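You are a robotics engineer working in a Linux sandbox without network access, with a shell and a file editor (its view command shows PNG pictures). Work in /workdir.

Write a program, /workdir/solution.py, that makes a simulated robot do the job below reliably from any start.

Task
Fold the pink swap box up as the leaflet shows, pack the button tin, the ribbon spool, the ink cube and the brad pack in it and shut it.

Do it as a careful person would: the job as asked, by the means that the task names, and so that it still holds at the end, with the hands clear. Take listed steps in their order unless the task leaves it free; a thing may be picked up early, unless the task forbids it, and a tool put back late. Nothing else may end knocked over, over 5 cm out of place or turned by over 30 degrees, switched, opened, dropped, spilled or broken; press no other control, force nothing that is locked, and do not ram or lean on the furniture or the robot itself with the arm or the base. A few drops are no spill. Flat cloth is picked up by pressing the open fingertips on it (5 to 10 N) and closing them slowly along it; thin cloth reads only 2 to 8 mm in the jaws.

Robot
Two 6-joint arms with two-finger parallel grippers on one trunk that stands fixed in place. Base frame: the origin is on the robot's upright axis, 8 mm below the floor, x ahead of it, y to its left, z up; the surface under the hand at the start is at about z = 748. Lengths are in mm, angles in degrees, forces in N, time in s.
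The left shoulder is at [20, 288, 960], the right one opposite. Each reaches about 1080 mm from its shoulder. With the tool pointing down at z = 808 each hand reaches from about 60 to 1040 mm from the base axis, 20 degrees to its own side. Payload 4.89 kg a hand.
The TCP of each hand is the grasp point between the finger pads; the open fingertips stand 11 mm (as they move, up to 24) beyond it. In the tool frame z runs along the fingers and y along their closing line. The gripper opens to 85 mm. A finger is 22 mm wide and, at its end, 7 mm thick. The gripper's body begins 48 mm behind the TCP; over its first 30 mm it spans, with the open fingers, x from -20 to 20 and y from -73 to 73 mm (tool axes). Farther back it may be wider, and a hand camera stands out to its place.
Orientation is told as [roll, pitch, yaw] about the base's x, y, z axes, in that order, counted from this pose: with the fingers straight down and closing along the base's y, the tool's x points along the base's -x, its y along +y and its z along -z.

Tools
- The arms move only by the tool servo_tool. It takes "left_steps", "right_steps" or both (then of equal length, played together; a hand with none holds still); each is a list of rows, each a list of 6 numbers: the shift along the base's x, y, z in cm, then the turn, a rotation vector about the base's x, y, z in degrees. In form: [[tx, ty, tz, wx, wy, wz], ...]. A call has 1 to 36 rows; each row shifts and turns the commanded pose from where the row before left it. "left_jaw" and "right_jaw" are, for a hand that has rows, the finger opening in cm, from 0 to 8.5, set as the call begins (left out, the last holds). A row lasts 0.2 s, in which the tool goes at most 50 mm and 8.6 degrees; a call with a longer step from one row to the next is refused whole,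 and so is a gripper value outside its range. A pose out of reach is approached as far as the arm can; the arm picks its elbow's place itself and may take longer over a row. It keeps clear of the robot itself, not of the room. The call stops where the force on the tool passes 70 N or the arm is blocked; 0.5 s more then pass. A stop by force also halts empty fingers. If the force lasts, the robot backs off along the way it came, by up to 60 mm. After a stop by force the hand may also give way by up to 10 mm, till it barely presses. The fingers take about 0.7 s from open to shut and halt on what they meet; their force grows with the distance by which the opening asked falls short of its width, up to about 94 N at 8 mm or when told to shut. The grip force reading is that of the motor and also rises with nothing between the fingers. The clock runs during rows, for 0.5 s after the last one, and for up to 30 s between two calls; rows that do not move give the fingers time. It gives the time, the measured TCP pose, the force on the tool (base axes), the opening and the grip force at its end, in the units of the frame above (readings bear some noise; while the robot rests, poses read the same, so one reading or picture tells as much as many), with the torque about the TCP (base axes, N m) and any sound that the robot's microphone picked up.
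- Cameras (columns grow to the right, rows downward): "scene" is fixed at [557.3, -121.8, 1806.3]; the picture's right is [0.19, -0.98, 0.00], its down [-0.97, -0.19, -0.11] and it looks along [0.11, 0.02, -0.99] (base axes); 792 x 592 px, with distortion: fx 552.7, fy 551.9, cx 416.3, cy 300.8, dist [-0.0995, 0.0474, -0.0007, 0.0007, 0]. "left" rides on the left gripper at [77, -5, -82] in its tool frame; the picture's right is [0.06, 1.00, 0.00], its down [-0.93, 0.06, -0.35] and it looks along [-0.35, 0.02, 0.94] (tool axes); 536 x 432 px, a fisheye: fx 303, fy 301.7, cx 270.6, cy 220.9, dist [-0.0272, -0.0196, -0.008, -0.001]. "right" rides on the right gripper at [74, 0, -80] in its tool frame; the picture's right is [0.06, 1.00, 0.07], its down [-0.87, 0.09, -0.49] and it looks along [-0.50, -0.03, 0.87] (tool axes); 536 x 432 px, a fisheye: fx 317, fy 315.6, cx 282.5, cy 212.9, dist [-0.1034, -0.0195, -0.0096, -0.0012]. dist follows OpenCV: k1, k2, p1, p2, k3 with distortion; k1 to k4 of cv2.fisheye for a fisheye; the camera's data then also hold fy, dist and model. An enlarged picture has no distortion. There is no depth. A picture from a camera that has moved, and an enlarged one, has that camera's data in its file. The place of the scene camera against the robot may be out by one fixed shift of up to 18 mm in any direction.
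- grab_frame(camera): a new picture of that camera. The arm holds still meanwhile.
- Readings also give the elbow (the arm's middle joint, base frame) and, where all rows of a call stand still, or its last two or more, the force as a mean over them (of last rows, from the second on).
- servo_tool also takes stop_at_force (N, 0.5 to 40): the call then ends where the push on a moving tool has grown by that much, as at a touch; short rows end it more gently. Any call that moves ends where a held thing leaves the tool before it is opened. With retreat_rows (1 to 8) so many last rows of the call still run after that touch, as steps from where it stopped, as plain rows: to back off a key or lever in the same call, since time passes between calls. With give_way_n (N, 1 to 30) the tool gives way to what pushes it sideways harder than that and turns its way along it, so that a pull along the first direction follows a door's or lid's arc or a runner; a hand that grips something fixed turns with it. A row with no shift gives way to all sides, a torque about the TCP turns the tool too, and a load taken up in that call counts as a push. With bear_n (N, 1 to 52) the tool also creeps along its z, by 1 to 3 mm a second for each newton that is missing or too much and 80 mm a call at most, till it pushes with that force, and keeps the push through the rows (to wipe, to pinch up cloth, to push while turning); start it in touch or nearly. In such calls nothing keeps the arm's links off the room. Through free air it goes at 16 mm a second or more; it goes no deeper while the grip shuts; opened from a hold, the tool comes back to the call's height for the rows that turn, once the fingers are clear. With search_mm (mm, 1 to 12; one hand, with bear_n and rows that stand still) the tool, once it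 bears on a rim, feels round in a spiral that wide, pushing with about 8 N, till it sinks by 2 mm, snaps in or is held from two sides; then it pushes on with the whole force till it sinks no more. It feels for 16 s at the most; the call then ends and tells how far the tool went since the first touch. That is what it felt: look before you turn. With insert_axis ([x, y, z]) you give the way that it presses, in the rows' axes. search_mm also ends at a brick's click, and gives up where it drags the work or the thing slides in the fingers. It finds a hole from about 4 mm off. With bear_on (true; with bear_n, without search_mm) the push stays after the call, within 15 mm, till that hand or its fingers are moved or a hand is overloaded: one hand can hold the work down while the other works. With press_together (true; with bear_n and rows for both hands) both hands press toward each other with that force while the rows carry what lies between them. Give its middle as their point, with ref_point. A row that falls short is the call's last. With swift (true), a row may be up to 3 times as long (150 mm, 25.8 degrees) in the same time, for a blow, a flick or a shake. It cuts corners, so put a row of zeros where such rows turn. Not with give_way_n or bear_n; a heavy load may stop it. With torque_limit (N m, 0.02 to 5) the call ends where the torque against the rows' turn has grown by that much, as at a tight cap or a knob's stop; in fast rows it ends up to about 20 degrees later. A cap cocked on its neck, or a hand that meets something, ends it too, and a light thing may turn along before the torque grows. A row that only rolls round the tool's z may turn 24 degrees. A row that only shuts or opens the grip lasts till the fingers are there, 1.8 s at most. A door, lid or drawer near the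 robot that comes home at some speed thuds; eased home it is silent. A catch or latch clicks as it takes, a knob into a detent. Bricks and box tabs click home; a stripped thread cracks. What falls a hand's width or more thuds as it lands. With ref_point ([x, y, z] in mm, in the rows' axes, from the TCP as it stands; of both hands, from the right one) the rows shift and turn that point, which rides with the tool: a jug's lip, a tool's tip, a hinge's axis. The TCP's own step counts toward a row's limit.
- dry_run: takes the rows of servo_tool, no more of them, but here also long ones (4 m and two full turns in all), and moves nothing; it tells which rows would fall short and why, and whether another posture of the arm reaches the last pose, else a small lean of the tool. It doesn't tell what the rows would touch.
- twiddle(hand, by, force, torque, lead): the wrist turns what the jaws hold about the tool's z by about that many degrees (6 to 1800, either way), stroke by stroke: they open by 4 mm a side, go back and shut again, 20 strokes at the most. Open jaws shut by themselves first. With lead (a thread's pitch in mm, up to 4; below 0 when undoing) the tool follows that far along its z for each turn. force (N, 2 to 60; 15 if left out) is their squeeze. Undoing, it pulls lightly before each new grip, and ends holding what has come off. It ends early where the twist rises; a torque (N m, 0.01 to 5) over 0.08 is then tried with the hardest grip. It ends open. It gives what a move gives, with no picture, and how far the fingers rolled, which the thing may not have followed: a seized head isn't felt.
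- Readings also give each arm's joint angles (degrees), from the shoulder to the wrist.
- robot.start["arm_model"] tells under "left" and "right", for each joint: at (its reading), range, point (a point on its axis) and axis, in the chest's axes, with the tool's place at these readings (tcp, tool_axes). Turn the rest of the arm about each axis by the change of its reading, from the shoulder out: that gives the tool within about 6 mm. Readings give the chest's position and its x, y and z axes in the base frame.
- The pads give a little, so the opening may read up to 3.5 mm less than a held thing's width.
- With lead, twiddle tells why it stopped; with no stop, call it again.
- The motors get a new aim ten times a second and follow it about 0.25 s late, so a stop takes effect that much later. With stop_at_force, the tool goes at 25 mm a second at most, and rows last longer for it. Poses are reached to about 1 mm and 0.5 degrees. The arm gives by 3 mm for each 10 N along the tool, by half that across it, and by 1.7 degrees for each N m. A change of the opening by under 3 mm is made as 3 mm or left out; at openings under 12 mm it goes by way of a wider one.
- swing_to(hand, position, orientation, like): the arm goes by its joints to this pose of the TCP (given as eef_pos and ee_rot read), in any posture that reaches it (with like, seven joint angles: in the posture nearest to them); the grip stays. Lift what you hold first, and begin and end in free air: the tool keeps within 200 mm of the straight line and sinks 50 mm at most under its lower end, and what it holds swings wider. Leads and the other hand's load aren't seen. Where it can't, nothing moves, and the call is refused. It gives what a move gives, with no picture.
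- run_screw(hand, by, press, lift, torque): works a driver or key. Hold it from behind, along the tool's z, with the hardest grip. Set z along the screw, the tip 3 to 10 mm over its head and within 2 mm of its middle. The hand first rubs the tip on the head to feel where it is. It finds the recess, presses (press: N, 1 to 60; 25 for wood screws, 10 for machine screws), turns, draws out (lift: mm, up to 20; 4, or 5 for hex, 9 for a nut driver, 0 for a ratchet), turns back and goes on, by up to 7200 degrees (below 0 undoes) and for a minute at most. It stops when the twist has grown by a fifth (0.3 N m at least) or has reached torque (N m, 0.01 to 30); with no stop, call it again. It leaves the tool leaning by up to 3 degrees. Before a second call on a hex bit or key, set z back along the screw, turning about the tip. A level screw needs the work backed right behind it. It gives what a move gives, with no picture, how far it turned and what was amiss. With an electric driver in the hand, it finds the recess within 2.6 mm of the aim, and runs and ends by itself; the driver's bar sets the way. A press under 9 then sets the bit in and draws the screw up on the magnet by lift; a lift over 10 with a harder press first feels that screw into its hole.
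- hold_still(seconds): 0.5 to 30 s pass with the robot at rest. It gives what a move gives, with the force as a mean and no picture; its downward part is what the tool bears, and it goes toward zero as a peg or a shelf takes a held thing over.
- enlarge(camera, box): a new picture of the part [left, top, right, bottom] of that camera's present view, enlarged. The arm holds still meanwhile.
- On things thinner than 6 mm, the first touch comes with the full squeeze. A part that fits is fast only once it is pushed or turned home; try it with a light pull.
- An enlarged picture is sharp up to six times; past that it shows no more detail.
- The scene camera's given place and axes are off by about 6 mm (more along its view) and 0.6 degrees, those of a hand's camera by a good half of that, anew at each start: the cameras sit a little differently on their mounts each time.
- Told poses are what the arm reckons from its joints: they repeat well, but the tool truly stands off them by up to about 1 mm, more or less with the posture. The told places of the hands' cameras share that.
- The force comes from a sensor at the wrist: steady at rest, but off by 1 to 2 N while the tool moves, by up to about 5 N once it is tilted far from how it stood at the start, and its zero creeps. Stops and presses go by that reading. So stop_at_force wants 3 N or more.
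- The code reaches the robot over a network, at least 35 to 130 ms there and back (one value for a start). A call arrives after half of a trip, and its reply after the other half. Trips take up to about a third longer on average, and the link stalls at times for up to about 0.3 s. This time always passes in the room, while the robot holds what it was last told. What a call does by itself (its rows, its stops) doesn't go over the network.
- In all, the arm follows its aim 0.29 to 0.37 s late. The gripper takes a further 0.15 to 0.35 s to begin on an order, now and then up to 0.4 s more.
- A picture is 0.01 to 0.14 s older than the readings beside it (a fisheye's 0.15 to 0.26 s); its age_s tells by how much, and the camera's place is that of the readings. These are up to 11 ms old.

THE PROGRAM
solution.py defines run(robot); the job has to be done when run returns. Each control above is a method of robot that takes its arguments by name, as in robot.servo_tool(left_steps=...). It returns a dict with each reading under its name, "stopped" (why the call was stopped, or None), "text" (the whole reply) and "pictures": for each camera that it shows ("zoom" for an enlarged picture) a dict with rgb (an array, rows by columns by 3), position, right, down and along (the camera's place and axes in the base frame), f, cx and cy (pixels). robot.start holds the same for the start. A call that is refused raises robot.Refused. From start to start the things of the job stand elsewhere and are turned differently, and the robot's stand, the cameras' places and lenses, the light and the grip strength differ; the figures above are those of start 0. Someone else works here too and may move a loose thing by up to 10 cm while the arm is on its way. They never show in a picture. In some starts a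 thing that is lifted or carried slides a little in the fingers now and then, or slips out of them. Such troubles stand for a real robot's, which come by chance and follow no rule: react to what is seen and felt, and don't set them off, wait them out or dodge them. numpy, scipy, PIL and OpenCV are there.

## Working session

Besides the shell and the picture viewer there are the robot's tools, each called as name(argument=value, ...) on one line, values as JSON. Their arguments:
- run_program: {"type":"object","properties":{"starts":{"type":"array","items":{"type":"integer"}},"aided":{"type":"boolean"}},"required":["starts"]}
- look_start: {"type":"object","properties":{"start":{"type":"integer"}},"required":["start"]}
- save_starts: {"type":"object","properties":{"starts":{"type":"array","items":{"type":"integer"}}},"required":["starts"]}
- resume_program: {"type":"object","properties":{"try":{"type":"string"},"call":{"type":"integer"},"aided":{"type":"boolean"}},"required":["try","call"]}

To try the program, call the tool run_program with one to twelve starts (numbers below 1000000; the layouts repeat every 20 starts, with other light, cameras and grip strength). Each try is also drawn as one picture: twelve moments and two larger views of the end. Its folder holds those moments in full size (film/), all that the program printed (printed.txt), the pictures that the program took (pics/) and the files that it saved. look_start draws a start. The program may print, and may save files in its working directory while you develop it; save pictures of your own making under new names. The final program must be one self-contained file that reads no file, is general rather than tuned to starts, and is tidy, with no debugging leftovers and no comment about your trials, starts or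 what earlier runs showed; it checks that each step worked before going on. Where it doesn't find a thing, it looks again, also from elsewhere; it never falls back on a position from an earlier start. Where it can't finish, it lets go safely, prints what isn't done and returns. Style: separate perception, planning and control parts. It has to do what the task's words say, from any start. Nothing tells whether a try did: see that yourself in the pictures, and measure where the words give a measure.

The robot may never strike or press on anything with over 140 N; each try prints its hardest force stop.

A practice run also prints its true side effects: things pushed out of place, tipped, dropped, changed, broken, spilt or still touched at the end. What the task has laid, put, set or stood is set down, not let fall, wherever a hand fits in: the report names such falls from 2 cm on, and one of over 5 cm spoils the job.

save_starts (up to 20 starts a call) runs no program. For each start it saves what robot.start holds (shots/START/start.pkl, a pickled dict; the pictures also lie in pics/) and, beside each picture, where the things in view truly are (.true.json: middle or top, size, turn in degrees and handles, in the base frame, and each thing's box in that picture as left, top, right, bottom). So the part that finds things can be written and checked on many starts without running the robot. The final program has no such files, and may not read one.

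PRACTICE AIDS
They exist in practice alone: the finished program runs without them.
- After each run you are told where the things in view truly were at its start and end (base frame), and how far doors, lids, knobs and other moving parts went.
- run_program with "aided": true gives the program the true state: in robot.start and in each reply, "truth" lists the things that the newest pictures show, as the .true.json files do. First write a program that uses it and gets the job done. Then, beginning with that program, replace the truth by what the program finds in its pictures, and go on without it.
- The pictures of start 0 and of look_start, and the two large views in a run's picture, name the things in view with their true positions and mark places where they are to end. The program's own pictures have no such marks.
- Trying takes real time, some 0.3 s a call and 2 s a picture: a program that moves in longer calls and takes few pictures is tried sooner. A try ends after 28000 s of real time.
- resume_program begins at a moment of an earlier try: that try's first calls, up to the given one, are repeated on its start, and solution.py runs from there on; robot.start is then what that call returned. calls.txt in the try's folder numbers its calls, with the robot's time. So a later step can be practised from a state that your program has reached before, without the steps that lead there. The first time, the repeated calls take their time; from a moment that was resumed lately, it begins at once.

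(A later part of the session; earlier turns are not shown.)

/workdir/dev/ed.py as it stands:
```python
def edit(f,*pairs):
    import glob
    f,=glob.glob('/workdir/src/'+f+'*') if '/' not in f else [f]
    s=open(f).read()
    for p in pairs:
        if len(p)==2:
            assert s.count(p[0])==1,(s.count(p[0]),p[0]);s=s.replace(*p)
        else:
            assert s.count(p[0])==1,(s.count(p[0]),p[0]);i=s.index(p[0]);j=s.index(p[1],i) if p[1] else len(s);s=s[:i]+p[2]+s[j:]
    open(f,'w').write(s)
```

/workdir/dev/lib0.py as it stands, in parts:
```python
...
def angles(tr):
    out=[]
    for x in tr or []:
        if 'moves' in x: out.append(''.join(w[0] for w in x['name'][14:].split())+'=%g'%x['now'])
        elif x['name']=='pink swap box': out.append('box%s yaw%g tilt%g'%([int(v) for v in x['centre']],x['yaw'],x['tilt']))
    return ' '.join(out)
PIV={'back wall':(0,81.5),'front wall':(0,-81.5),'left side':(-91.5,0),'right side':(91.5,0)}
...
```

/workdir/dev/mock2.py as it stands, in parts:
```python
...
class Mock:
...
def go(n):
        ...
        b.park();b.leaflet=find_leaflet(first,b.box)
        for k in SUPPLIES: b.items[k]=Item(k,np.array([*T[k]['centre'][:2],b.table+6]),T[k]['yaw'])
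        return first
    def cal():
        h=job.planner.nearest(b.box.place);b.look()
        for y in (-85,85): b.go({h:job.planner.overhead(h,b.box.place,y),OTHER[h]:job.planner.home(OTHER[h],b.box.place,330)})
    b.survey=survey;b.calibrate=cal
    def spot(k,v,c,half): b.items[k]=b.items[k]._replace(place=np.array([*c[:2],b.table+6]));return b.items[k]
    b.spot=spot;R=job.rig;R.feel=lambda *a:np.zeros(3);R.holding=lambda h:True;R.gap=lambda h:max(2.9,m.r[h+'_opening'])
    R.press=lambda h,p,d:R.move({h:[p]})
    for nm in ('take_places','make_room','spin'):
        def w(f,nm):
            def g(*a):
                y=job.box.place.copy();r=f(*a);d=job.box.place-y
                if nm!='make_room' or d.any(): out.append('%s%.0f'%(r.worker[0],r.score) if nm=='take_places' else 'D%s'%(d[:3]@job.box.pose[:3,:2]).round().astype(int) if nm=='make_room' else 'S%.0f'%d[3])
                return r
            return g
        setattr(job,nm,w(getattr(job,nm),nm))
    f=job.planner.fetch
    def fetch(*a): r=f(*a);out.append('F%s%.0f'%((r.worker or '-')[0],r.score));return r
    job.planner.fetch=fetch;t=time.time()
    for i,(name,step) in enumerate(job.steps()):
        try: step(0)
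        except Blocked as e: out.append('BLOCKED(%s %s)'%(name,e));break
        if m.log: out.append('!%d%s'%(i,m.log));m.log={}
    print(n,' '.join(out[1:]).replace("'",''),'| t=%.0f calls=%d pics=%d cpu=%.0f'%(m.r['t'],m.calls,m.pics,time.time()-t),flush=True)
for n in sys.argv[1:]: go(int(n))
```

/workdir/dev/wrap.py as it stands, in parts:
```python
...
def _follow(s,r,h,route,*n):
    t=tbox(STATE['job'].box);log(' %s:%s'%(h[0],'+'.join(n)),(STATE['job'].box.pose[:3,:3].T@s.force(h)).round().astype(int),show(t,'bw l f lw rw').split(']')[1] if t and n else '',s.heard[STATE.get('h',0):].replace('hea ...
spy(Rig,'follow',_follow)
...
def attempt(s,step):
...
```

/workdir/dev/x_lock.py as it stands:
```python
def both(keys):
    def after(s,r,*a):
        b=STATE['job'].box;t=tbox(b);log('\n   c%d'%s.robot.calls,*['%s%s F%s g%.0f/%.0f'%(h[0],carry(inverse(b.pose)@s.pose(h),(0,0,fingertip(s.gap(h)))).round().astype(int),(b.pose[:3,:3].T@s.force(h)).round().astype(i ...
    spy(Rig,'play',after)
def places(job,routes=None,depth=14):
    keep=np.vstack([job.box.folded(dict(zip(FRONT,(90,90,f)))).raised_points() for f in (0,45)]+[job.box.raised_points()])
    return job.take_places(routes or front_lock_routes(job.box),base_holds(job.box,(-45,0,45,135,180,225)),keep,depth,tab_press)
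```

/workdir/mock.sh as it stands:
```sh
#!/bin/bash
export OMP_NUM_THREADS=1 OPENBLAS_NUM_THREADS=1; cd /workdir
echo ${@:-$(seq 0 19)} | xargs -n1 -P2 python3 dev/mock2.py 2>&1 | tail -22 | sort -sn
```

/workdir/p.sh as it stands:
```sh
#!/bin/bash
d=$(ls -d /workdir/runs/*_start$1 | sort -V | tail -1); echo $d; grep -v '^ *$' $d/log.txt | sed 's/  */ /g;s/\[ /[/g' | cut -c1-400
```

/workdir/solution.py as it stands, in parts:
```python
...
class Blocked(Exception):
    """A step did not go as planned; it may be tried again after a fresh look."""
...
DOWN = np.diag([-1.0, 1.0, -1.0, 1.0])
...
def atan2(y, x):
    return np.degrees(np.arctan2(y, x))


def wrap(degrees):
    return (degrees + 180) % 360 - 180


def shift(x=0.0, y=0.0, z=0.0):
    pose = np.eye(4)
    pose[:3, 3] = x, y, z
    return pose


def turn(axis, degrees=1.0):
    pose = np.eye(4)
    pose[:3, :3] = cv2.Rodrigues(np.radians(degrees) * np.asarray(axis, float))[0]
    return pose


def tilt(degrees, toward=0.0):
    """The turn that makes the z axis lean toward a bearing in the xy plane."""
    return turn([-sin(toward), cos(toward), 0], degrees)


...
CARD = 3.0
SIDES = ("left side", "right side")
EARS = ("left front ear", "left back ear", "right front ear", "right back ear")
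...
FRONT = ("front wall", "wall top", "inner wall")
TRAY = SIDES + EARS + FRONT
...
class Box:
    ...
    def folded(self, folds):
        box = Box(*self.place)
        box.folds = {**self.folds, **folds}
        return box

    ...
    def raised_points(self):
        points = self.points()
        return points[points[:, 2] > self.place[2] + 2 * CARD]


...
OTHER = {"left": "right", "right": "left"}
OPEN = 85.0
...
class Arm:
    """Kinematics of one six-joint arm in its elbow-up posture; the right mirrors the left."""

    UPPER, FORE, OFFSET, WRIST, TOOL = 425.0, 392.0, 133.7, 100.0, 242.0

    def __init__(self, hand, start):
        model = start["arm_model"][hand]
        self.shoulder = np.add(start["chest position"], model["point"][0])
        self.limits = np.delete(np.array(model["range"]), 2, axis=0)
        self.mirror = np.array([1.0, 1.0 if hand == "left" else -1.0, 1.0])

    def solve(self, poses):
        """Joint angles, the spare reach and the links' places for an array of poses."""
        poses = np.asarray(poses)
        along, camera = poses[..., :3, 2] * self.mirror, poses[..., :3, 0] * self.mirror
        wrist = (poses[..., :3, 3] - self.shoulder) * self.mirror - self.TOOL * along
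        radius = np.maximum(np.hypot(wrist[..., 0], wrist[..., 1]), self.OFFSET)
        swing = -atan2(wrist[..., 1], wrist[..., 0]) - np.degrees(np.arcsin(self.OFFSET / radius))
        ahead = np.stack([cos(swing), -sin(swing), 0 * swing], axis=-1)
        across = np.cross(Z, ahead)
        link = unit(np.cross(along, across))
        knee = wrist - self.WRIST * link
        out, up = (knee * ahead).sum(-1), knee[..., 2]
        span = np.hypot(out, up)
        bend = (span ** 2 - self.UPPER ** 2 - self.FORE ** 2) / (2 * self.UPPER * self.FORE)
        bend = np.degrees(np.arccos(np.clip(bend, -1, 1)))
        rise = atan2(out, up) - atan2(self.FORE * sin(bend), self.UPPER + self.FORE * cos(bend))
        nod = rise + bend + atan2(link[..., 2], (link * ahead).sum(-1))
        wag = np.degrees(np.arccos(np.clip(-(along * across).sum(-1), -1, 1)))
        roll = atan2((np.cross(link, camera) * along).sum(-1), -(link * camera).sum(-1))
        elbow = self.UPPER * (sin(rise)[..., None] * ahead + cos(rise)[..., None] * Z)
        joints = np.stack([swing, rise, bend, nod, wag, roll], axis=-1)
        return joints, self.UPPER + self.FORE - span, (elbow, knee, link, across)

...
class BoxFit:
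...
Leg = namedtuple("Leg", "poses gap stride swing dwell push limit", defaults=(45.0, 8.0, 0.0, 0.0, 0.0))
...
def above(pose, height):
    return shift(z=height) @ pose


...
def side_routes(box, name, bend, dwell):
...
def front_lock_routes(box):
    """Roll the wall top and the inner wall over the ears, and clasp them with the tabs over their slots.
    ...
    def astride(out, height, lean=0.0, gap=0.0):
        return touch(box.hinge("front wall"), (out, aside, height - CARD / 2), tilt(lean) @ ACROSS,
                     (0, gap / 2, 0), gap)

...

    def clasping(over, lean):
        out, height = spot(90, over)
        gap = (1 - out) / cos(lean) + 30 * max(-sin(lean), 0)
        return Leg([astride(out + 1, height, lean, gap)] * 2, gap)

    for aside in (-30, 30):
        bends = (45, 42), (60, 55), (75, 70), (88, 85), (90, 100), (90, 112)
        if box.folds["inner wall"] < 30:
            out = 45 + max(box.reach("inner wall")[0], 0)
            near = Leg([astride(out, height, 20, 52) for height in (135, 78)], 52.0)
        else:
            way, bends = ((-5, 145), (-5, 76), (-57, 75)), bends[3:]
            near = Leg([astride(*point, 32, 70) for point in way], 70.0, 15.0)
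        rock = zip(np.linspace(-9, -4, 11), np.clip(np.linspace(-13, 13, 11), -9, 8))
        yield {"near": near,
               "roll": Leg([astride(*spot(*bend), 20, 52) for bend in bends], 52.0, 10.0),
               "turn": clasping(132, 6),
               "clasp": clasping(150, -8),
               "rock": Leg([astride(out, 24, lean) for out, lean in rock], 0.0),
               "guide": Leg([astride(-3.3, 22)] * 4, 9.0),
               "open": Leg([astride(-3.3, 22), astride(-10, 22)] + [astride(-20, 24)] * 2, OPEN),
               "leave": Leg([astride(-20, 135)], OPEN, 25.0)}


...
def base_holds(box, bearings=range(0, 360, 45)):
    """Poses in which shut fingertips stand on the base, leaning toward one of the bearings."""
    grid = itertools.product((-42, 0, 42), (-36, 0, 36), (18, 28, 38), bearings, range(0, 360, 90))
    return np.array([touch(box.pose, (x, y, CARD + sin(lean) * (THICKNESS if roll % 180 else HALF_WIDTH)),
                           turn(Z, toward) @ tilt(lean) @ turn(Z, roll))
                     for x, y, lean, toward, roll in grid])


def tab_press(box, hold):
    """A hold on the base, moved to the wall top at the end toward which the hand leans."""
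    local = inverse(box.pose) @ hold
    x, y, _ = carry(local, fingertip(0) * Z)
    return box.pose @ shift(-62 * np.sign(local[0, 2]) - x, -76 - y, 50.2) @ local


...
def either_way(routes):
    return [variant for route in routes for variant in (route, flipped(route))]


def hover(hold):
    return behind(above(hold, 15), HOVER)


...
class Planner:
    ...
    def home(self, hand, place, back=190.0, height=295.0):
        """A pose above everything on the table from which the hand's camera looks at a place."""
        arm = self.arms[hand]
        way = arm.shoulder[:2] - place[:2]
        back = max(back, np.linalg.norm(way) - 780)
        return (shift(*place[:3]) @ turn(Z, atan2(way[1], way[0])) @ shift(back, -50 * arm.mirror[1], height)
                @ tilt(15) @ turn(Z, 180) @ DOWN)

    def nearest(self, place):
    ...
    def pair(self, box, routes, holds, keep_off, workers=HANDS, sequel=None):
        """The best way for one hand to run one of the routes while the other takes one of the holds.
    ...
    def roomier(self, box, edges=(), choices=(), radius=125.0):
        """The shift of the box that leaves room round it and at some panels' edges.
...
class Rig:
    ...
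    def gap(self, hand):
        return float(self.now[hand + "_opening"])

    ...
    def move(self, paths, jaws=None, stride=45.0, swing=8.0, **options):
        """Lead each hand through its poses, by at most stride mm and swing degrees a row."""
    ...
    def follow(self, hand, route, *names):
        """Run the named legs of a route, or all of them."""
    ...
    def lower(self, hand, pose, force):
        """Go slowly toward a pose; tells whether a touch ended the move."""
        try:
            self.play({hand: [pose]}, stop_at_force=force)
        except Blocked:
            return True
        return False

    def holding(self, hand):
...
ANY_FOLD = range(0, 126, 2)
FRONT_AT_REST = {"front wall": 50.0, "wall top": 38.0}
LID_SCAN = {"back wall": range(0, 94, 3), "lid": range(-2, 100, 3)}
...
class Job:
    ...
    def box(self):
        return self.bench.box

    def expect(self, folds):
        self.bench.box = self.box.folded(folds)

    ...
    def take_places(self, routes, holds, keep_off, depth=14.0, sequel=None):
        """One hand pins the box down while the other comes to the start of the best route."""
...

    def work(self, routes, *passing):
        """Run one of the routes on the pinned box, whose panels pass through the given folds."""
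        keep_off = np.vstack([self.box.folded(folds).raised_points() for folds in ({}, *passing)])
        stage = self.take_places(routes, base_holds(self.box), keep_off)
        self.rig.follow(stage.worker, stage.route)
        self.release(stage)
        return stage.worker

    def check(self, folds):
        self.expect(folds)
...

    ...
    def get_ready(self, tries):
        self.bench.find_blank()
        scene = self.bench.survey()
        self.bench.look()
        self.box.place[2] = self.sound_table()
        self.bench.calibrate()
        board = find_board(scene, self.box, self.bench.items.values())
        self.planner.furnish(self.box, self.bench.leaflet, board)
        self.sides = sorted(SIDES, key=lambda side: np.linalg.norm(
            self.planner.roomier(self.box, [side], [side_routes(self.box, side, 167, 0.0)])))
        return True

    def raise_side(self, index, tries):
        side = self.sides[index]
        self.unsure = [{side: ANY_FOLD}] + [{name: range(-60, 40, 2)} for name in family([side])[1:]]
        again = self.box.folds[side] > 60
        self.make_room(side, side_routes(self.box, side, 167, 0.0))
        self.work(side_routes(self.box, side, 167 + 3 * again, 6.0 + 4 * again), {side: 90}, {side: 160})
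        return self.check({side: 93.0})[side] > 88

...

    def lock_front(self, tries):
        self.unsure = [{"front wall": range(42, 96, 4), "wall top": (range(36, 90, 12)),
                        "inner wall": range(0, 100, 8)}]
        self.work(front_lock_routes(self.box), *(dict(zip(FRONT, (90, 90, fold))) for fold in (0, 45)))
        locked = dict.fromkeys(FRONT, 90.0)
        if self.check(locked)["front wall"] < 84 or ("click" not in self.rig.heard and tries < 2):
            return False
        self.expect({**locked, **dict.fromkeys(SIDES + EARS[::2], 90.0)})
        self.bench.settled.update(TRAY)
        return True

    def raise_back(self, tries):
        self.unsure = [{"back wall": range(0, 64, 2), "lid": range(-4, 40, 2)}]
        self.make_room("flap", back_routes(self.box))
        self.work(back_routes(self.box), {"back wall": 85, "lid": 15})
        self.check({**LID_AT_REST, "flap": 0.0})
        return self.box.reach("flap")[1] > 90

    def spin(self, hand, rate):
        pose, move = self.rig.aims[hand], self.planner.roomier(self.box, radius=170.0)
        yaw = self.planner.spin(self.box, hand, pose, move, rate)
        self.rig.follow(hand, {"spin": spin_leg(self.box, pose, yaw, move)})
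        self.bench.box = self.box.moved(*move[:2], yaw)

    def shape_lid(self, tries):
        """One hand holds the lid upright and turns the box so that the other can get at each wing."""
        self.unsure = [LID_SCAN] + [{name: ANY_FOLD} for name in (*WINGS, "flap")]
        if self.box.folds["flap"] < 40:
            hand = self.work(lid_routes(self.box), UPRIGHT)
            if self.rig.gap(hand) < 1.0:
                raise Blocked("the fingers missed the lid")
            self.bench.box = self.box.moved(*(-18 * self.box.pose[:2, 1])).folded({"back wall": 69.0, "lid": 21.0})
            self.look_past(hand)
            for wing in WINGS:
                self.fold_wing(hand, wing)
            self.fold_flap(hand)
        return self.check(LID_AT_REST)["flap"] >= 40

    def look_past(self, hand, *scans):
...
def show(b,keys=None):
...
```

```bash
cd /workdir && python3 - <<'E'
exec(open('dev/ed.py').read())
edit('30',('''        if box.folds["inner wall"] < 30:
''','''        if box.folds["front wall"] > 80:
            bends = bends[-1:]
            near = Leg([above(astride(*spot(*bends[0]), 20, 52), 110)], 52.0)
        elif box.folds["inner wall"] < 30:
'''),
('''               "rock": Leg([astride(out, 24, lean) for out, lean in rock], 0.0),
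               "guide": Leg([astride(-3.3, 22)] * 4, 9.0),
''','''               "rock": Leg([astride(out, 24, lean) for out, lean in rock] + [astride(-3.3, 23)], 0.0),
               "squeeze": Leg([astride(-3.3, 23)] * 2, 0.0),
               "ease": Leg([astride(-3.3, 23)] * 5, 9.0),
'''),
('''Leg([astride(-3.3, 22), astride(-10, 22)] + [astride(-20, 24)] * 2, OPEN)''','''Leg([astride(out, 23) for out in (-3.3, -3.3, -3.3, -12, -20)], OPEN)'''))
edit('10',('''        elbow = self.UPPER * (sin''','''        spare = np.minimum(self.UPPER + self.FORE - span, radius - self.TRUNK)
        elbow = self.UPPER * (sin'''),('return joints, self.UPPER + self.FORE - span,','return joints, spare,'),
('UPPER, FORE, OFFSET, WRIST, TOOL = 425.0, 392.0, 133.7, 100.0, 242.0','UPPER, FORE, OFFSET, WRIST, TOOL, TRUNK = 425.0, 392.0, 133.7, 100.0, 242.0, 190.0'))
edit('40',('''        back = max(back, np.linalg.norm(way) - 780)
        return (shift(*place[:3]) @ turn(Z, atan2(way[1], way[0])) @ shift(back, -50 * arm.mirror[1], height)
                @ tilt(15) @ turn(Z, 180) @ DOWN)
''','''        stand = shift(max(back, np.linalg.norm(way) - 780), -50 * arm.mirror[1], height)
        poses = (shift(*place[:3]) @ turn(Z, atan2(way[1], way[0]) - aside * arm.mirror[1]) @ stand
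                 for aside in range(0, 181, 5))
        pose = next(pose for pose in poses if np.linalg.norm(pose[:2, 3] - arm.shoulder[:2]) > 330)
        return pose @ tilt(15) @ turn(Z, 180) @ DOWN
'''))
edit('60',('''        self.sides = sorted(SIDES''','''        return True

    def raise_side''','''        self.sides = sorted(SIDES, key=self.handiness, reverse=True)
'''),
('''    def raise_side(self, index''','''    def handiness(self, side):
        """How easily a side can be raised with the box where it is."""
        routes = list(side_routes(self.box, side, 167, 0.0))
        stage = self.planner.pair(self.box, either_way(routes), base_holds(self.box), self.swept({side: 160}))
        return min(stage.score, 20) - np.linalg.norm(self.planner.roomier(self.box, [side], [routes])) / 15

    def raise_side(self, index'''),
('''    def work(self, routes, *passing):''','''    def swept(self, *passing):
        return np.vstack([self.box.folded(folds).raised_points() for folds in ({}, *passing)])

    def work(self, routes, *passing):'''),
('''        keep_off = np.vstack([self.box.folded(folds).raised_points() for folds in ({}, *passing)])
        stage = self.take_places(routes, base_holds(self.box), keep_off)
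''','''        stage = self.take_places(routes, base_holds(self.box), self.swept(*passing))
'''),
('    def lock_front','    def raise_back','''    def lock_front(self, tries):
        self.unsure = [dict(zip(FRONT, (range(38, 96, 4), range(30, 96, 12), range(0, 100, 8))))]
        keep_off = self.swept(*(dict(zip(FRONT, (90, 90, fold))) for fold in (0, 45)))
        stage = self.take_places(front_lock_routes(self.box), base_holds(self.box, SIDEWAYS), keep_off, 10.0, tab_press)
        worker, helper = stage.worker, OTHER[stage.worker]
        self.rig.follow(worker, stage.route, "near", "roll", "turn")
        try:
            self.seat_tabs(stage)
        finally:
            self.rig.move({helper: [above(self.rig.aims[helper], 8), hover(self.rig.aims[helper])]})
            self.rig.follow(worker, stage.route, "open", "leave")
        locked = dict.fromkeys(FRONT, 90.0)
        if self.check(locked)["front wall"] < 84 or ("click" not in self.rig.heard and tries < 2):
            return False
        self.expect({**locked, **dict.fromkeys(SIDES + EARS[::2], 90.0)})
        self.bench.settled.update(TRAY)
        return True

    def seat_tabs(self, stage):
        """One hand squeezes the doubled wall flat, and eases its grip once the other bears on the top."""
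        worker, helper, press = stage.worker, OTHER[stage.worker], tab_press(self.box, stage.hold)
        self.rig.move({helper: [above(stage.hold, -2)]})
        for _ in range(3):
            self.rig.follow(worker, stage.route, "clasp", "rock")
            if self.rig.gap(worker) < 4 * CARD:
                break
        else:
            raise Blocked("the tabs wedge on the base")
        self.rig.move({helper: [above(stage.hold, 75), above(press, 20)]})
        for depth in (12.0, 15.0, 18.0):
            self.rig.follow(worker, stage.route, "squeeze")
            self.rig.press(helper, press, depth)
            self.rig.follow(worker, stage.route, "ease")
            self.rig.move({helper: [above(press, 10)]})
            if "click" in self.rig.heard:
                return

'''),
('''FRONT_AT_REST =''','''SIDEWAYS = -45, 0, 45, 135, 180, 225
FRONT_AT_REST ='''))
edit('/workdir/dev/mock2.py',("' '.join(out[1:])","' '.join(out)"),("R=job.rig;","R=job.rig;R.heard='click';"))
edit('/workdir/dev/wrap.py',("show(t,'bw l f lw rw').split(']')[1] if t and n else ''","show(t,'fw wt iw' if 'rock' in route else 'bw l f').split(']')[1] if t and n and 'put' not in route else ''"))
E
cat dev/x_lock.py - <<'E' | ./rs.sh 045_start9/state_152
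def main(job):
    both('fw wt iw');job.attempt(job.lock_front)
E
grep -c seat_tabs solution.py
```

```text
2
```

save_starts(starts=[23,24,25,26,27,28,29,30,31,32,34,35,36,37,39,54,58,77,78,97])

```text
shots/23: start.pkl, pics/000_scene.true.json, pics/000_right.true.json, pics/000_left.true.json
shots/24: start.pkl, pics/000_scene.true.json, pics/000_right.true.json, pics/000_left.true.json
shots/25: start.pkl, pics/000_scene.true.json, pics/000_right.true.json, pics/000_left.true.json
shots/26: start.pkl, pics/000_scene.true.json, pics/000_right.true.json, pics/000_left.true.json
shots/27: start.pkl, pics/000_scene.true.json, pics/000_right.true.json, pics/000_left.true.json
shots/28: start.pkl, pics/000_scene.true.json, pics/000_right.true.json, pics/000_left.true.json
shots/29: start.pkl, pics/000_scene.true.json, pics/000_right.true.json, pics/000_left.true.json
shots/30: start.pkl, pics/000_scene.true.json, pics/000_right.true.json, pics/000_left.true.json
shots/31: start.pkl, pics/000_scene.true.json, pics/000_right.true.json, pics/000_left.true.json
shots/32: start.pkl, pics/000_scene.true.json, pics/000_right.true.json, pics/000_left.true.json
shots/34: start.pkl, pics/000_scene.true.json, pics/000_right.true.json, pics/000_left.true.json
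shots/35: start.pkl, pics/000_scene.true.json, pics/000_right.true.json, pics/000_left.true.json
shots/36: start.pkl, pics/000_scene.true.json, pics/000_right.true.json, pics/000_left.true.json
shots/37: start.pkl, pics/000_scene.true.json, pics/000_right.true.json, pics/000_left.true.json
shots/39: start.pkl, pics/000_scene.true.json, pics/000_right.true.json, pics/000_left.true.json
shots/54: start.pkl, pics/000_scene.true.json, pics/000_right.true.json, pics/000_left.true.json
shots/58: start.pkl, pics/000_scene.true.json, pics/000_right.true.json, pics/000_left.true.json
shots/77: start.pkl, pics/000_scene.true.json, pics/000_right.true.json, pics/000_left.true.json
shots/78: start.pkl, pics/000_scene.true.json, pics/000_right.true.json, pics/000_left.true.json
shots/97: start.pkl, pics/000_scene.true.json, pics/000_right.true.json, pics/000_left.true.json
```

resume_program(try="045_start9", call=152, aided=true)

```text
start 9: the program ran to its end; ended at 327 s after 22 calls; force stops 0; side effects: none; picture: runs/050_start9/film.png
truly, at the start (base frame, mm): pink swap box middle [544.0, 93.0, 747.0], turned -70.0 degrees; button tin middle [441.0, -205.0, 761.0], turned 14.0 degrees; pink swap box inside top [545.0, 94.0, 748.0], turned -70.0 degrees; ribbon spool middle [474.0, -332.0, 761.0], turned 78.0 degrees; ink cube middle [434.0, -261.0, 761.0], turned -11.0 degrees; brad pack middle [524.0, -224.0, 760.0], turned -120.0 degrees; supplies board middle [471.0, -258.0, 748.0], turned -120.0 degrees; pink swap box back wall middle [644.0, 129.0, 747.0], turned to -0.0 degrees (shut 90.0, open 0.0); pink swap box left side middle [505.0, 203.0, 747.0], turned to 0.0 degrees (shut 90.0, open 0.0); pink swap box front wall middle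 [443.0, 57.0, 747.0], turned to -0.0 degrees (shut 90.0, open 0.0); pink swap box right side middle [583.0, -17.0, 747.0], turned to 0.0 degrees (shut 90.0, open 0.0); pink swap box left back ear middle [605.0, 238.0, 747.0], turned to 0.0 degrees (shut 90.0, open 0.0); pink swap box wall top middle [417.0, 47.0, 747.0], turned to -0.0 degrees (shut 90.0, open 0.0); pink swap box left front ear middle [403.0, 166.0, 747.0], turned to -0.0 degrees (shut 90.0, open 0.0); pink swap box right back ear middle [683.0, 19.0, 747.0], turned to 0.0 degrees (shut 90.0, open 0.0); pink swap box inner wall middle [390.0, 38.0, 747.0], turned to -0.0 degrees (shut 90.0, open 0.0)
truly, at the end (base frame, mm): pink swap box middle [548.0, 94.0, 747.0], turned -71.0 degrees; button tin middle [441.0, -205.0, 761.0], turned 14.0 degrees; pink swap box inside top [550.0, 95.0, 748.0], turned -71.0 degrees; ribbon spool middle [474.0, -332.0, 761.0], turned 78.0 degrees; ink cube middle [434.0, -261.0, 761.0], turned -11.0 degrees; brad pack middle [524.0, -224.0, 760.0], turned -120.0 degrees; pink swap box wall top middle [474.0, 68.0, 796.0], turned to 92.3 degrees (shut 90.0, open 0.0); pink swap box left side middle [518.0, 180.0, 772.0], turned to 90.2 degrees (shut 90.0, open 0.0); pink swap box left front ear middle [454.0, 127.0, 772.0], turned to 89.6 degrees (shut 90.0, open 0.0); pink swap box front wall middle [471.0, 67.0, 772.0], turned to 89.4 degrees (shut 90.0, open 0.0); pink swap box inner wall middle [478.0, 69.0, 772.0], turned to 86.9 degrees (shut 90.0, open 0.0); pink swap box right side middle [578.0, 8.0, 772.0], turned to 90.0 degrees (shut 90.0, open 0.0); pink swap box left back ear middle [604.0, 181.0, 772.0], turned to 84.5 degrees (shut 90.0, open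 0.0); supplies board middle [471.0, -258.0, 748.0], turned -120.0 degrees; pink swap box right back ear middle [645.0, 61.0, 772.0], turned to 85.7 degrees (shut 90.0, open 0.0); pink swap box back wall middle [649.0, 129.0, 747.0], turned to -0.0 degrees (shut 90.0, open 0.0)
truly, parts that move: pink swap box back wall turns from 90 (shut) to 0 (open) degrees: -0 at the start, -0.1 to -0 on the way, -0 at the end; pink swap box left side turns from 90 (shut) to 0 (open) degrees: 0 at the start, 0 to 159 on the way, 90.2 at the end; pink swap box front wall turns from 90 (shut) to 0 (open) degrees: -0 at the start, -0 to 90.6 on the way, 89.4 at the end; pink swap box right side turns from 90 (shut) to 0 (open) degrees: 0 at the start, 0 to 159.6 on the way, 90 at the end; pink swap box left back ear turns from 90 (shut) to 0 (open) degrees: 0 at the start, -72.3 to 144.6 on the way, 84.5 at the end; pink swap box wall top turns from 90 (shut) to 0 (open) degrees: -0 at the start, -0 to 96.9 on the way, 92.3 at the end; pink swap box left front ear turns from 90 (shut) to 0 (open) degrees: -0 at the start, -72.4 to 142.8 on the way, 89.6 at the end; pink swap box right back ear turns from 90 (shut) to 0 (open) degrees: 0 at the start, -74.3 to 146.3 on the way, 85.7 at the end
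```

```bash
cd /workdir && ./p.sh 9 | head -40; ./mock.sh 38 58 78 34 54 77 97 25
```

```text
/workdir/runs/050_start9
# lock_front t=290 c0 
 c1 l[-29 -185 126] F[0 0 -2] g52/0 r[47 35 112] F[0 1 -1] g0/42 t0 fw=43 wt=45 iw=3 tab 35.70 93.5 [-0.4 0.9] gl 0.8 0.89
 c4 l[-29 -186 126] F[0 0 -2] g52/0 r[0 36 8] F[1 -7 22] g0/45 t0 fw=43 wt=45 iw=3 tab 35.70 93.5 [0.4 0.5] press r 22N
 c5 l[-30 -186 69] F[0 0 -1] g52/0 r[0 36 8] F[1 -6 22] g0/45 t0 fw=43 wt=45 iw=3 tab 35.70 93.5 [0.4 0.5] 
 c6 l[-30 -67 32] F[0 -1 5] g52/2 r[0 36 8] F[1 -6 21] g0/45 t0 fw=91 wt=82 iw=32 tab -53.59 31.6 [0.4 0.5] 
 c7 l[-30 -66 28] F[0 -1 4] g35/0 r[0 36 8] F[1 -6 22] g0/45 t0 fw=90 wt=89 iw=46 tab -42.97 15.6 [0.4 0.5] l:near+roll+turn [0 -1 4] t0 fw=90 wt=89 iw=46 
 c8 l[-30 -66 27] F[0 -1 4] g35/0 r[0 36 9] F[1 -1 5] g0/45 t0 fw=90 wt=91 iw=44 tab -42.78 15.2 [0.4 0.5] 
 c9 l[-30 -71 26] F[0 1 6] g31/1 r[0 36 9] F[1 -1 5] g0/44 t0 fw=90 wt=97 iw=53 tab -32.03 6.9 [0.4 0.5] 
 c10 l[-30 -77 27] F[2 3 4] g9/55 r[0 36 9] F[1 -1 6] g0/45 t0 fw=90 wt=68 iw=112 tab -6.10 3.2 [-0.4 1.2] l:clasp+rock [2 3 4] t0 fw=90 wt=68 iw=112 
 c11 l[-30 -78 27] F[-4 0 7] g9/54 r[62 -76 78] F[1 1 -1] g0/42 t0 fw=90 wt=68 iw=112 tab -6.12 3.2 [0.6 0.7] 
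 c12 l[-30 -78 27] F[0 -2 14] g9/54 r[62 -77 78] F[0 1 -1] g0/42 t0 fw=90 wt=68 iw=112 tab -6.05 3.1 [0.2 0.8] l:squeeze [0 -2 14] t0 fw=90 wt=68 iw=112 
 c13 l[-30 -77 27] F[1 1 12] g9/55 r[62 -76 60] F[-1 -9 33] g0/45 t0 fw=90 wt=70 iw=110 tab -6.11 3.0 [0.1 0.9] press r 33N
 c14 l[-29 -77 27] F[0 0 0] g10/2 r[62 -75 57] F[-1 -4 27] g0/45 t0 fw=90 wt=94 iw=87 tab -6.13 0.2 [-0.2 0.7] heard: click, click l:ease [0 0 0] t0 fw=90 wt=94 iw=87 : click, click
 c15 l[-30 -77 27] F[0 -1 0] g10/3 r[62 -77 67] F[0 1 -2] g0/42 t0 fw=90 wt=94 iw=87 tab -6.24 0.3 [-0.1 1.1] heard: click, click
 c16 l[-30 -77 27] F[1 0 0] g10/2 r[108 -76 171] F[0 0 -1] g0/42 t0 fw=90 wt=94 iw=87 tab -6.42 0.4 [-0.3 1.2] heard: click, click
 c17 l[-30 -62 37] F[1 0 0] g85/0 r[108 -76 171] F[0 0 -1] g0/41 t0 fw=89 wt=92 iw=87 tab -7.32 0.5 [-0.3 1. ] heard: click, click
 c18 l[-30 -62 148] F[0 0 0] g85/0 r[108 -76 171] F[0 0 -1] g0/42 t0 fw=89 wt=92 iw=87 tab -7.32 0.5 [-0.3 1. ] heard: click, click l:open+leave [0 0 0] t0 fw=89 wt=92 iw=87 
 c19 l[-180 -72 285] F[1 1 -1] g85/0 r[129 -144 284] F[0 0 -2] g85/0 t0 fw=89 wt=92 iw=87 tab -7.32 0.5 [-0.3 1. ] heard: click, click
 L1 0.96 fw=89 wt=93 iw=95(+9) ls=91 rs=90 lfe=86(-4) rfe=85(-4) lbe=85 rbe=86
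         ~~~~^^^
  File "/workdir/src/60_job.py", line 233, in get_ready
    self.planner.furnish(self.box, self.bench.leaflet, board)
    ~~~~~~~~~~~~~~~~~~~~^^^^^^^^^^^^^^^^^^^^^^^^^^^^^^^^^^^^^
  File "/workdir/src/40_plan.py", line 71, in furnish
    foot, rim = (np.pad(along_outline(outline, 12.0), ((0, 0), (0, 1)), constant_values=box.place[2])
    ^^^^^^^^^
  File "/workdir/src/40_plan.py", line 71, in <genexpr>
    foot, rim = (np.pad(along_outline(outline, 12.0), ((0, 0), (0, 1)), constant_values=box.place[2])
                        ~~~~~~~~~~~~~^^^^^^^^^^^^^^^
  File "/workdir/src/00_head.py", line 100, in along_outline
    sides = zip(corners, np.roll(corners, -1, axis=0))
                         ~~~~~~~^^^^^^^^^^^^^^^^^^^^^
    axis = normalize_axis_tuple(axis, a.ndim, allow_duplicate=True)
    axis = tuple(normalize_axis_index(ax, ndim, argname) for ax in axis)
    axis = tuple(normalize_axis_index(ax, ndim, argname) for ax in axis)
                 ~~~~~~~~~~~~~~~~~~~~^^^^^^^^^^^^^^^^^^^
numpy.exceptions.AxisError: axis 0 is out of bounds for array of dimension 0
97 l35 D[-30 -69] l21 r39 l39 r39 l39 r35 r21 l39 l37 S-255 S120 S135 Fl37 Fl40 Fl39 Fl39 l37 | t=442 calls=196 pics=61 cpu=24
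```

```bash
cd /workdir && wc -l src/* && cat mock.sh mk.sh && cat src/00_head.py src/10_models.py
```

```text
  111 src/00_head.py
  215 src/10_models.py
  101 src/20_see.py
  244 src/21_seebox.py
  110 src/22_seethings.py
  338 src/30_routes.py
  251 src/40_plan.py
  176 src/50_rig.py
   38 src/55_eyes.py
  469 src/60_job.py
 2053 total
#!/bin/bash
export OMP_NUM_THREADS=1 OPENBLAS_NUM_THREADS=1; cd /workdir
echo ${@:-$(seq 0 19)} | xargs -n1 -P2 python3 dev/mock2.py 2>&1 | tail -22 | sort -sn
#!/bin/bash
# mk.sh            -> clean solution ; mk.sh dev [FIX] [UNTIL] -> with logging
cd /workdir; cat src/*.py > solution.py
if [ "$1" = dev ]; then cat dev/aid.py dev/wrap.py >> solution.py; echo "FIX=${2:-0};UNTIL='$3'" >> solution.py; fi
python3 -m py_compile solution.py
"""Fold the pink swap box as its leaflet shows, pack the four supplies in it and shut it.

Parts: geometry, models (box and arms), perception, planning, control, and the job itself.
Lengths are in mm, angles in degrees, forces in N. A pose is a 4 x 4 matrix in the base frame.
"""
import contextlib
import functools
import itertools
import re
from collections import namedtuple

import cv2
import numpy as np
from scipy import ndimage
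from scipy.spatial import cKDTree
from scipy.spatial.transform import Rotation


class Trouble(Exception):
    """The job cannot go on."""


class Blocked(Exception):
    """A step did not go as planned; it may be tried again after a fresh look."""


# ======================================================================================
# Geometry
# ======================================================================================

X, Y, Z = np.eye(3)
DOWN = np.diag([-1.0, 1.0, -1.0, 1.0])


def unit(vector):
    vector = np.asarray(vector, float)
    return vector / np.maximum(np.linalg.norm(vector, axis=-1, keepdims=True), 1e-9)


def cos(degrees):
    return np.cos(np.radians(degrees))


def sin(degrees):
    return np.sin(np.radians(degrees))


def atan2(y, x):
    return np.degrees(np.arctan2(y, x))


def wrap(degrees):
    return (degrees + 180) % 360 - 180


def shift(x=0.0, y=0.0, z=0.0):
    pose = np.eye(4)
    pose[:3, 3] = x, y, z
    return pose


def turn(axis, degrees=1.0):
    pose = np.eye(4)
    pose[:3, :3] = cv2.Rodrigues(np.radians(degrees) * np.asarray(axis, float))[0]
    return pose


def tilt(degrees, toward=0.0):
    """The turn that makes the z axis lean toward a bearing in the xy plane."""
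    return turn([-sin(toward), cos(toward), 0], degrees)


def carry(pose, points):
    return np.asarray(points, float) @ pose[:3, :3].T + pose[:3, 3]


def inverse(pose):
    return np.linalg.inv(pose)


def difference(start, end):
    """The shift and the rotation vector that lead from one pose to another."""
    spin = Rotation.from_matrix(end[:3, :3] @ start[:3, :3].T).as_rotvec(degrees=True)
    return end[:3, 3] - start[:3, 3], spin


def steps(first, last, stride):
    """Even steps from first to last, both included, none longer than stride."""
    return np.linspace(first, last, max(2, int(np.ceil(abs(last - first) / stride)) + 1))


def circle(radius):
    bearings = np.arange(0, 360, 15)[:, None]
    return radius * (cos(bearings) * X + sin(bearings) * Y)


def along_outline(corners, stride):
    """Points round a closed polygon."""
    corners = np.asarray(corners, float)
    sides = zip(corners, np.roll(corners, -1, axis=0))
    return np.vstack([np.linspace(a, b, int(np.linalg.norm(b - a) / stride) + 1, endpoint=False)
                      for a, b in sides])


def outside(corners, points):
    """How far points lie outside a convex, anticlockwise polygon; below 0 within it."""
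    runs = unit(np.roll(corners, -1, axis=0) - corners)
    outward = np.stack([runs[:, 1], -runs[:, 0]], axis=1)
    return (points[..., :2] @ outward.T - (corners * outward).sum(axis=1)).max(axis=-1)


# ======================================================================================
# Model of the box
# ======================================================================================

CARD = 3.0
SIDES = ("left side", "right side")
EARS = ("left front ear", "left back ear", "right front ear", "right back ear")
WINGS = ("left wing", "right wing")
FRONT = ("front wall", "wall top", "inner wall")
TRAY = SIDES + EARS + FRONT

# In the flat blank x runs to its right side and y to the lid, from the middle of the base.
# A panel leaves its hinge along its bearing and ends at its length.
Panel = namedtuple("Panel", "parent hinge bearing length outline")


def blank_panels():
    def mirrored(points):
        return [(-x, y) for x, y in reversed(points)]

    middle = {
        "base": (None, 0.0, 0, 0.0, [(91.5, -81.5), (91.5, 81.5)]),
        "front wall": ("base", -81.5, -90, 50.2, [(92.5, -131.7), (92.5, -81.5)]),
        "wall top": ("front wall", -131.7, -90, 6.6, [(89.0, -138.3), (89.5, -131.7)]),
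        "inner wall": ("wall top", -138.3, -90, 47.2, [(85.4, -185.5), (89.0, -138.3)]),
        "back wall": ("base", 81.5, 90, 50.3, [(92.5, 81.5), (92.5, 131.8)]),
        "lid": ("back wall", 131.8, 90, 152.8, [(87.0, 131.8), (87.0, 284.6)]),
        "flap": ("lid", 284.6, 90, 42.2, [(82.5, 284.6), (70.0, 326.8)]),
    }
    ear = [(95.5, 78.3), (139.7, 78.3), (139.7, 118.5), (129.5, 137.4), (95.5, 137.4)]
    wing = [(87.0, 138.0), (96.0, 139.3), (103.5, 144.0), (111.0, 153.0), (121.0, 168.0),
            (129.2, 184.0), (129.2, 261.5), (87.0, 279.0)]
    side = [(91.5, -78.3), (141.8, -78.3), (141.8, 78.3), (91.5, 78.3)]
    paired = {
        "side": ("base", (91.5, 0.0), 0, 50.3, side),
        "front ear": ("side", (91.5, -78.3), -90, 59.1, [(x, -y) for x, y in reversed(ear)]),
        "back ear": ("side", (91.5, 78.3), 90, 59.1, ear),
        "wing": ("lid", (87.0, 220.0), 0, 42.2, wing),
    }
    panels = {name: Panel(parent, (0.0, y), bearing, length, np.array(half + mirrored(half)))
              for name, (parent, y, bearing, length, half) in middle.items()}
    for name, (parent, (x, y), bearing, length, outline) in paired.items():
        left, right = SIDES if parent == "side" else (parent, parent)
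        panels["left " + name] = Panel(left, (-x, y), 180 - bearing, length,
                                       np.array(mirrored(outline)))
        panels["right " + name] = Panel(right, (x, y), bearing, length, np.array(outline))
    return panels


PANELS = blank_panels()


def on_panel(name, points, margin=0.0):
    """Which points of the flat blank lie on this panel."""
    return outside(PANELS[name].outline, points) <= margin


def panel_points(name, stride=12.0):
    corners = PANELS[name].outline
    low, high = corners.min(axis=0), corners.max(axis=0)
    grid = np.mgrid[low[0]:high[0]:stride, low[1]:high[1]:stride].reshape(2, -1).T
    points = np.vstack([grid[on_panel(name, grid, -stride / 3)], along_outline(corners, stride)])
    return np.column_stack([points, np.zeros(len(points))])


PANEL_POINTS = {name: panel_points(name) for name in PANELS}
HINGES = {name: shift(*panel.hinge) @ turn(Z, panel.bearing) for name, panel in PANELS.items()}


class Box:
    """Where the box stands (x, y, table height, yaw) and how far each panel is folded."""

    def __init__(self, x, y, z, yaw):
        self.place = np.array([x, y, z, yaw], float)
        self.folds = {name: 0.0 for name in PANELS if name != "base"}

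    @property
    def pose(self):
        return shift(*self.place[:3]) @ turn(Z, self.place[3])

    def folded(self, folds):
        box = Box(*self.place)
        box.folds = {**self.folds, **folds}
        return box

    def moved(self, x=0.0, y=0.0, yaw=0.0):
        box = self.folded({})
        box.place += x, y, 0.0, yaw
        return box

    def hinge(self, name):
        """A panel's hinge: x as the unfolded panel would lie, y along the crease, z inside."""
        return self.sheet(PANELS[name].parent) @ HINGES[name]

    def sheet(self, name):
        """The pose that carries a panel's middle plane from the flat blank to where it is."""
        if name == "base":
            return self.pose @ shift(z=CARD / 2)
        return self.hinge(name) @ turn(Y, -self.folds[name]) @ inverse(HINGES[name])

    def reach(self, name, radius=None):
        """How far out from the base and how high a panel's end, or a point on its way, stands."""
        point = carry(self.sheet(name) @ HINGES[name], (radius or PANELS[name].length) * X)
        while PANELS[name].parent != "base":
            name = PANELS[name].parent
        out, _, height = carry(inverse(self.hinge(name)), point)
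        return out, height + CARD / 2

    def points(self, names=PANELS):
        return np.vstack([carry(self.sheet(name), PANEL_POINTS[name]) for name in names])

    def raised_points(self):
        points = self.points()
        return points[points[:, 2] > self.place[2] + 2 * CARD]


# ======================================================================================
# Model of the arms
# ======================================================================================

HANDS = ("left", "right")
OTHER = {"left": "right", "right": "left"}
OPEN = 85.0
HALF_WIDTH, THICKNESS = 11.0, 7.0


def fingertip(gap):
    """How far the fingertips stand beyond the TCP at this opening."""
    return float(np.interp(gap, [0, 20, 40, 60, 75, 85], [23.7, 23.9, 22.2, 18.8, 14.8, 11.0]))


def gripper_balls(gap):
    """Balls (x, y, z, radius) in the tool frame that stand for the gripper and the last link."""
    tip = fingertip(gap)
    finger = [(gap / 2 + 2, tip - 11, 11), (gap / 2 + 3, tip - 28, 11), (gap / 2 + 17, tip - 54, 20),
              (42 + gap / 8, -58, 22)]
    balls = [(0, side * y, z, radius) for y, z, radius in finger for side in (-1, 1)]
    balls += [(78, 0, -92, 26), (45, 0, -100, 20), (-45, 0, -92, 22)]
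    balls += [(0, 0, z, 42) for z in (-85, -120, -160, -200, -240, -270)]
    return np.array(balls, float)


class Arm:
    """Kinematics of one six-joint arm in its elbow-up posture; the right mirrors the left."""

    UPPER, FORE, OFFSET, WRIST, TOOL, TRUNK = 425.0, 392.0, 133.7, 100.0, 242.0, 190.0

    def __init__(self, hand, start):
        model = start["arm_model"][hand]
        self.shoulder = np.add(start["chest position"], model["point"][0])
        self.limits = np.delete(np.array(model["range"]), 2, axis=0)
        self.mirror = np.array([1.0, 1.0 if hand == "left" else -1.0, 1.0])

    def solve(self, poses):
        """Joint angles, the spare reach and the links' places for an array of poses."""
        poses = np.asarray(poses)
        along, camera = poses[..., :3, 2] * self.mirror, poses[..., :3, 0] * self.mirror
        wrist = (poses[..., :3, 3] - self.shoulder) * self.mirror - self.TOOL * along
        radius = np.maximum(np.hypot(wrist[..., 0], wrist[..., 1]), self.OFFSET)
        swing = -atan2(wrist[..., 1], wrist[..., 0]) - np.degrees(np.arcsin(self.OFFSET / radius))
        ahead = np.stack([cos(swing), -sin(swing), 0 * swing], axis=-1)
        across = np.cross(Z, ahead)
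        link = unit(np.cross(along, across))
        knee = wrist - self.WRIST * link
        out, up = (knee * ahead).sum(-1), knee[..., 2]
        span = np.hypot(out, up)
        bend = (span ** 2 - self.UPPER ** 2 - self.FORE ** 2) / (2 * self.UPPER * self.FORE)
        bend = np.degrees(np.arccos(np.clip(bend, -1, 1)))
        rise = atan2(out, up) - atan2(self.FORE * sin(bend), self.UPPER + self.FORE * cos(bend))
        nod = rise + bend + atan2(link[..., 2], (link * ahead).sum(-1))
        wag = np.degrees(np.arccos(np.clip(-(along * across).sum(-1), -1, 1)))
        roll = atan2((np.cross(link, camera) * along).sum(-1), -(link * camera).sum(-1))
        spare = np.minimum(self.UPPER + self.FORE - span, radius - self.TRUNK)
        elbow = self.UPPER * (sin(rise)[..., None] * ahead + cos(rise)[..., None] * Z)
        joints = np.stack([swing, rise, bend, nod, wag, roll], axis=-1)
        return joints, spare, (elbow, knee, link, across)

    def orientation(self, joints):
        swing, rise, bend, nod, wag, roll = joints
        pose = (turn(Z, -swing) @ turn(Y, rise + bend - nod) @ turn(X, wag - 90) @ turn(Z, roll)
                @ DOWN)
        flip = np.diag([*self.mirror, 1.0])
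        return flip @ pose @ flip

    def ease(self, poses):
        """The least margin (mm or degrees) to the arm's limits along a path; below 0 it fails."""
        joints, spare, _ = self.solve(poses)
        margin = np.minimum(joints - self.limits[:, 0], self.limits[:, 1] - joints).min(axis=-1) - 4
        margin = np.minimum(margin, 72 - np.abs(joints[..., 4] - 90))
        margin = np.minimum(margin, spare - 8).min(axis=-1)
        leap = np.abs(np.diff(joints, axis=-2, prepend=joints[..., :1, :])).max(axis=(-1, -2))
        return np.where(leap > 150, np.minimum(margin, -50.0), margin)

    def balls(self, poses, gap):
        """Centres and radii of the balls that stand for the whole arm at each pose."""
        poses = np.asarray(poses)
        elbow, knee, link, across = self.solve(poses)[2]
        end = knee + self.OFFSET * across
        links = [(knee + d * link, 42) for d in (50, 0, -25)]
        links += [(knee + d * across, 42) for d in (60, 110, 155)]
        links += [(end + (elbow - end) * k / 7 - 7 * across, 44 + 3 * k) for k in range(1, 8)]
        links += [(elbow * k / 4 - 138 * across, 70) for k in range(5)]
        centres = np.stack([centre for centre, _ in links], axis=-2) * self.mirror + self.shoulder
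        own = gripper_balls(gap)
        hand = np.einsum("...ij,kj->...ki", poses[..., :3, :3], own[:, :3]) + poses[..., None, :3, 3]
        return (np.concatenate([hand, centres], axis=-2),
                np.concatenate([own[:, 3], [radius for _, radius in links]]))

    def glide(self, start, end, count):
        """A straight way on which the tool turns the way round that the joints allow."""
        first, last = self.solve([start, end])[0]
        return [shift(*(start + k * (end - start))[:3, 3]) @ self.orientation(first + k * (last - first))
                for k in np.arange(1, count + 1) / count]
```

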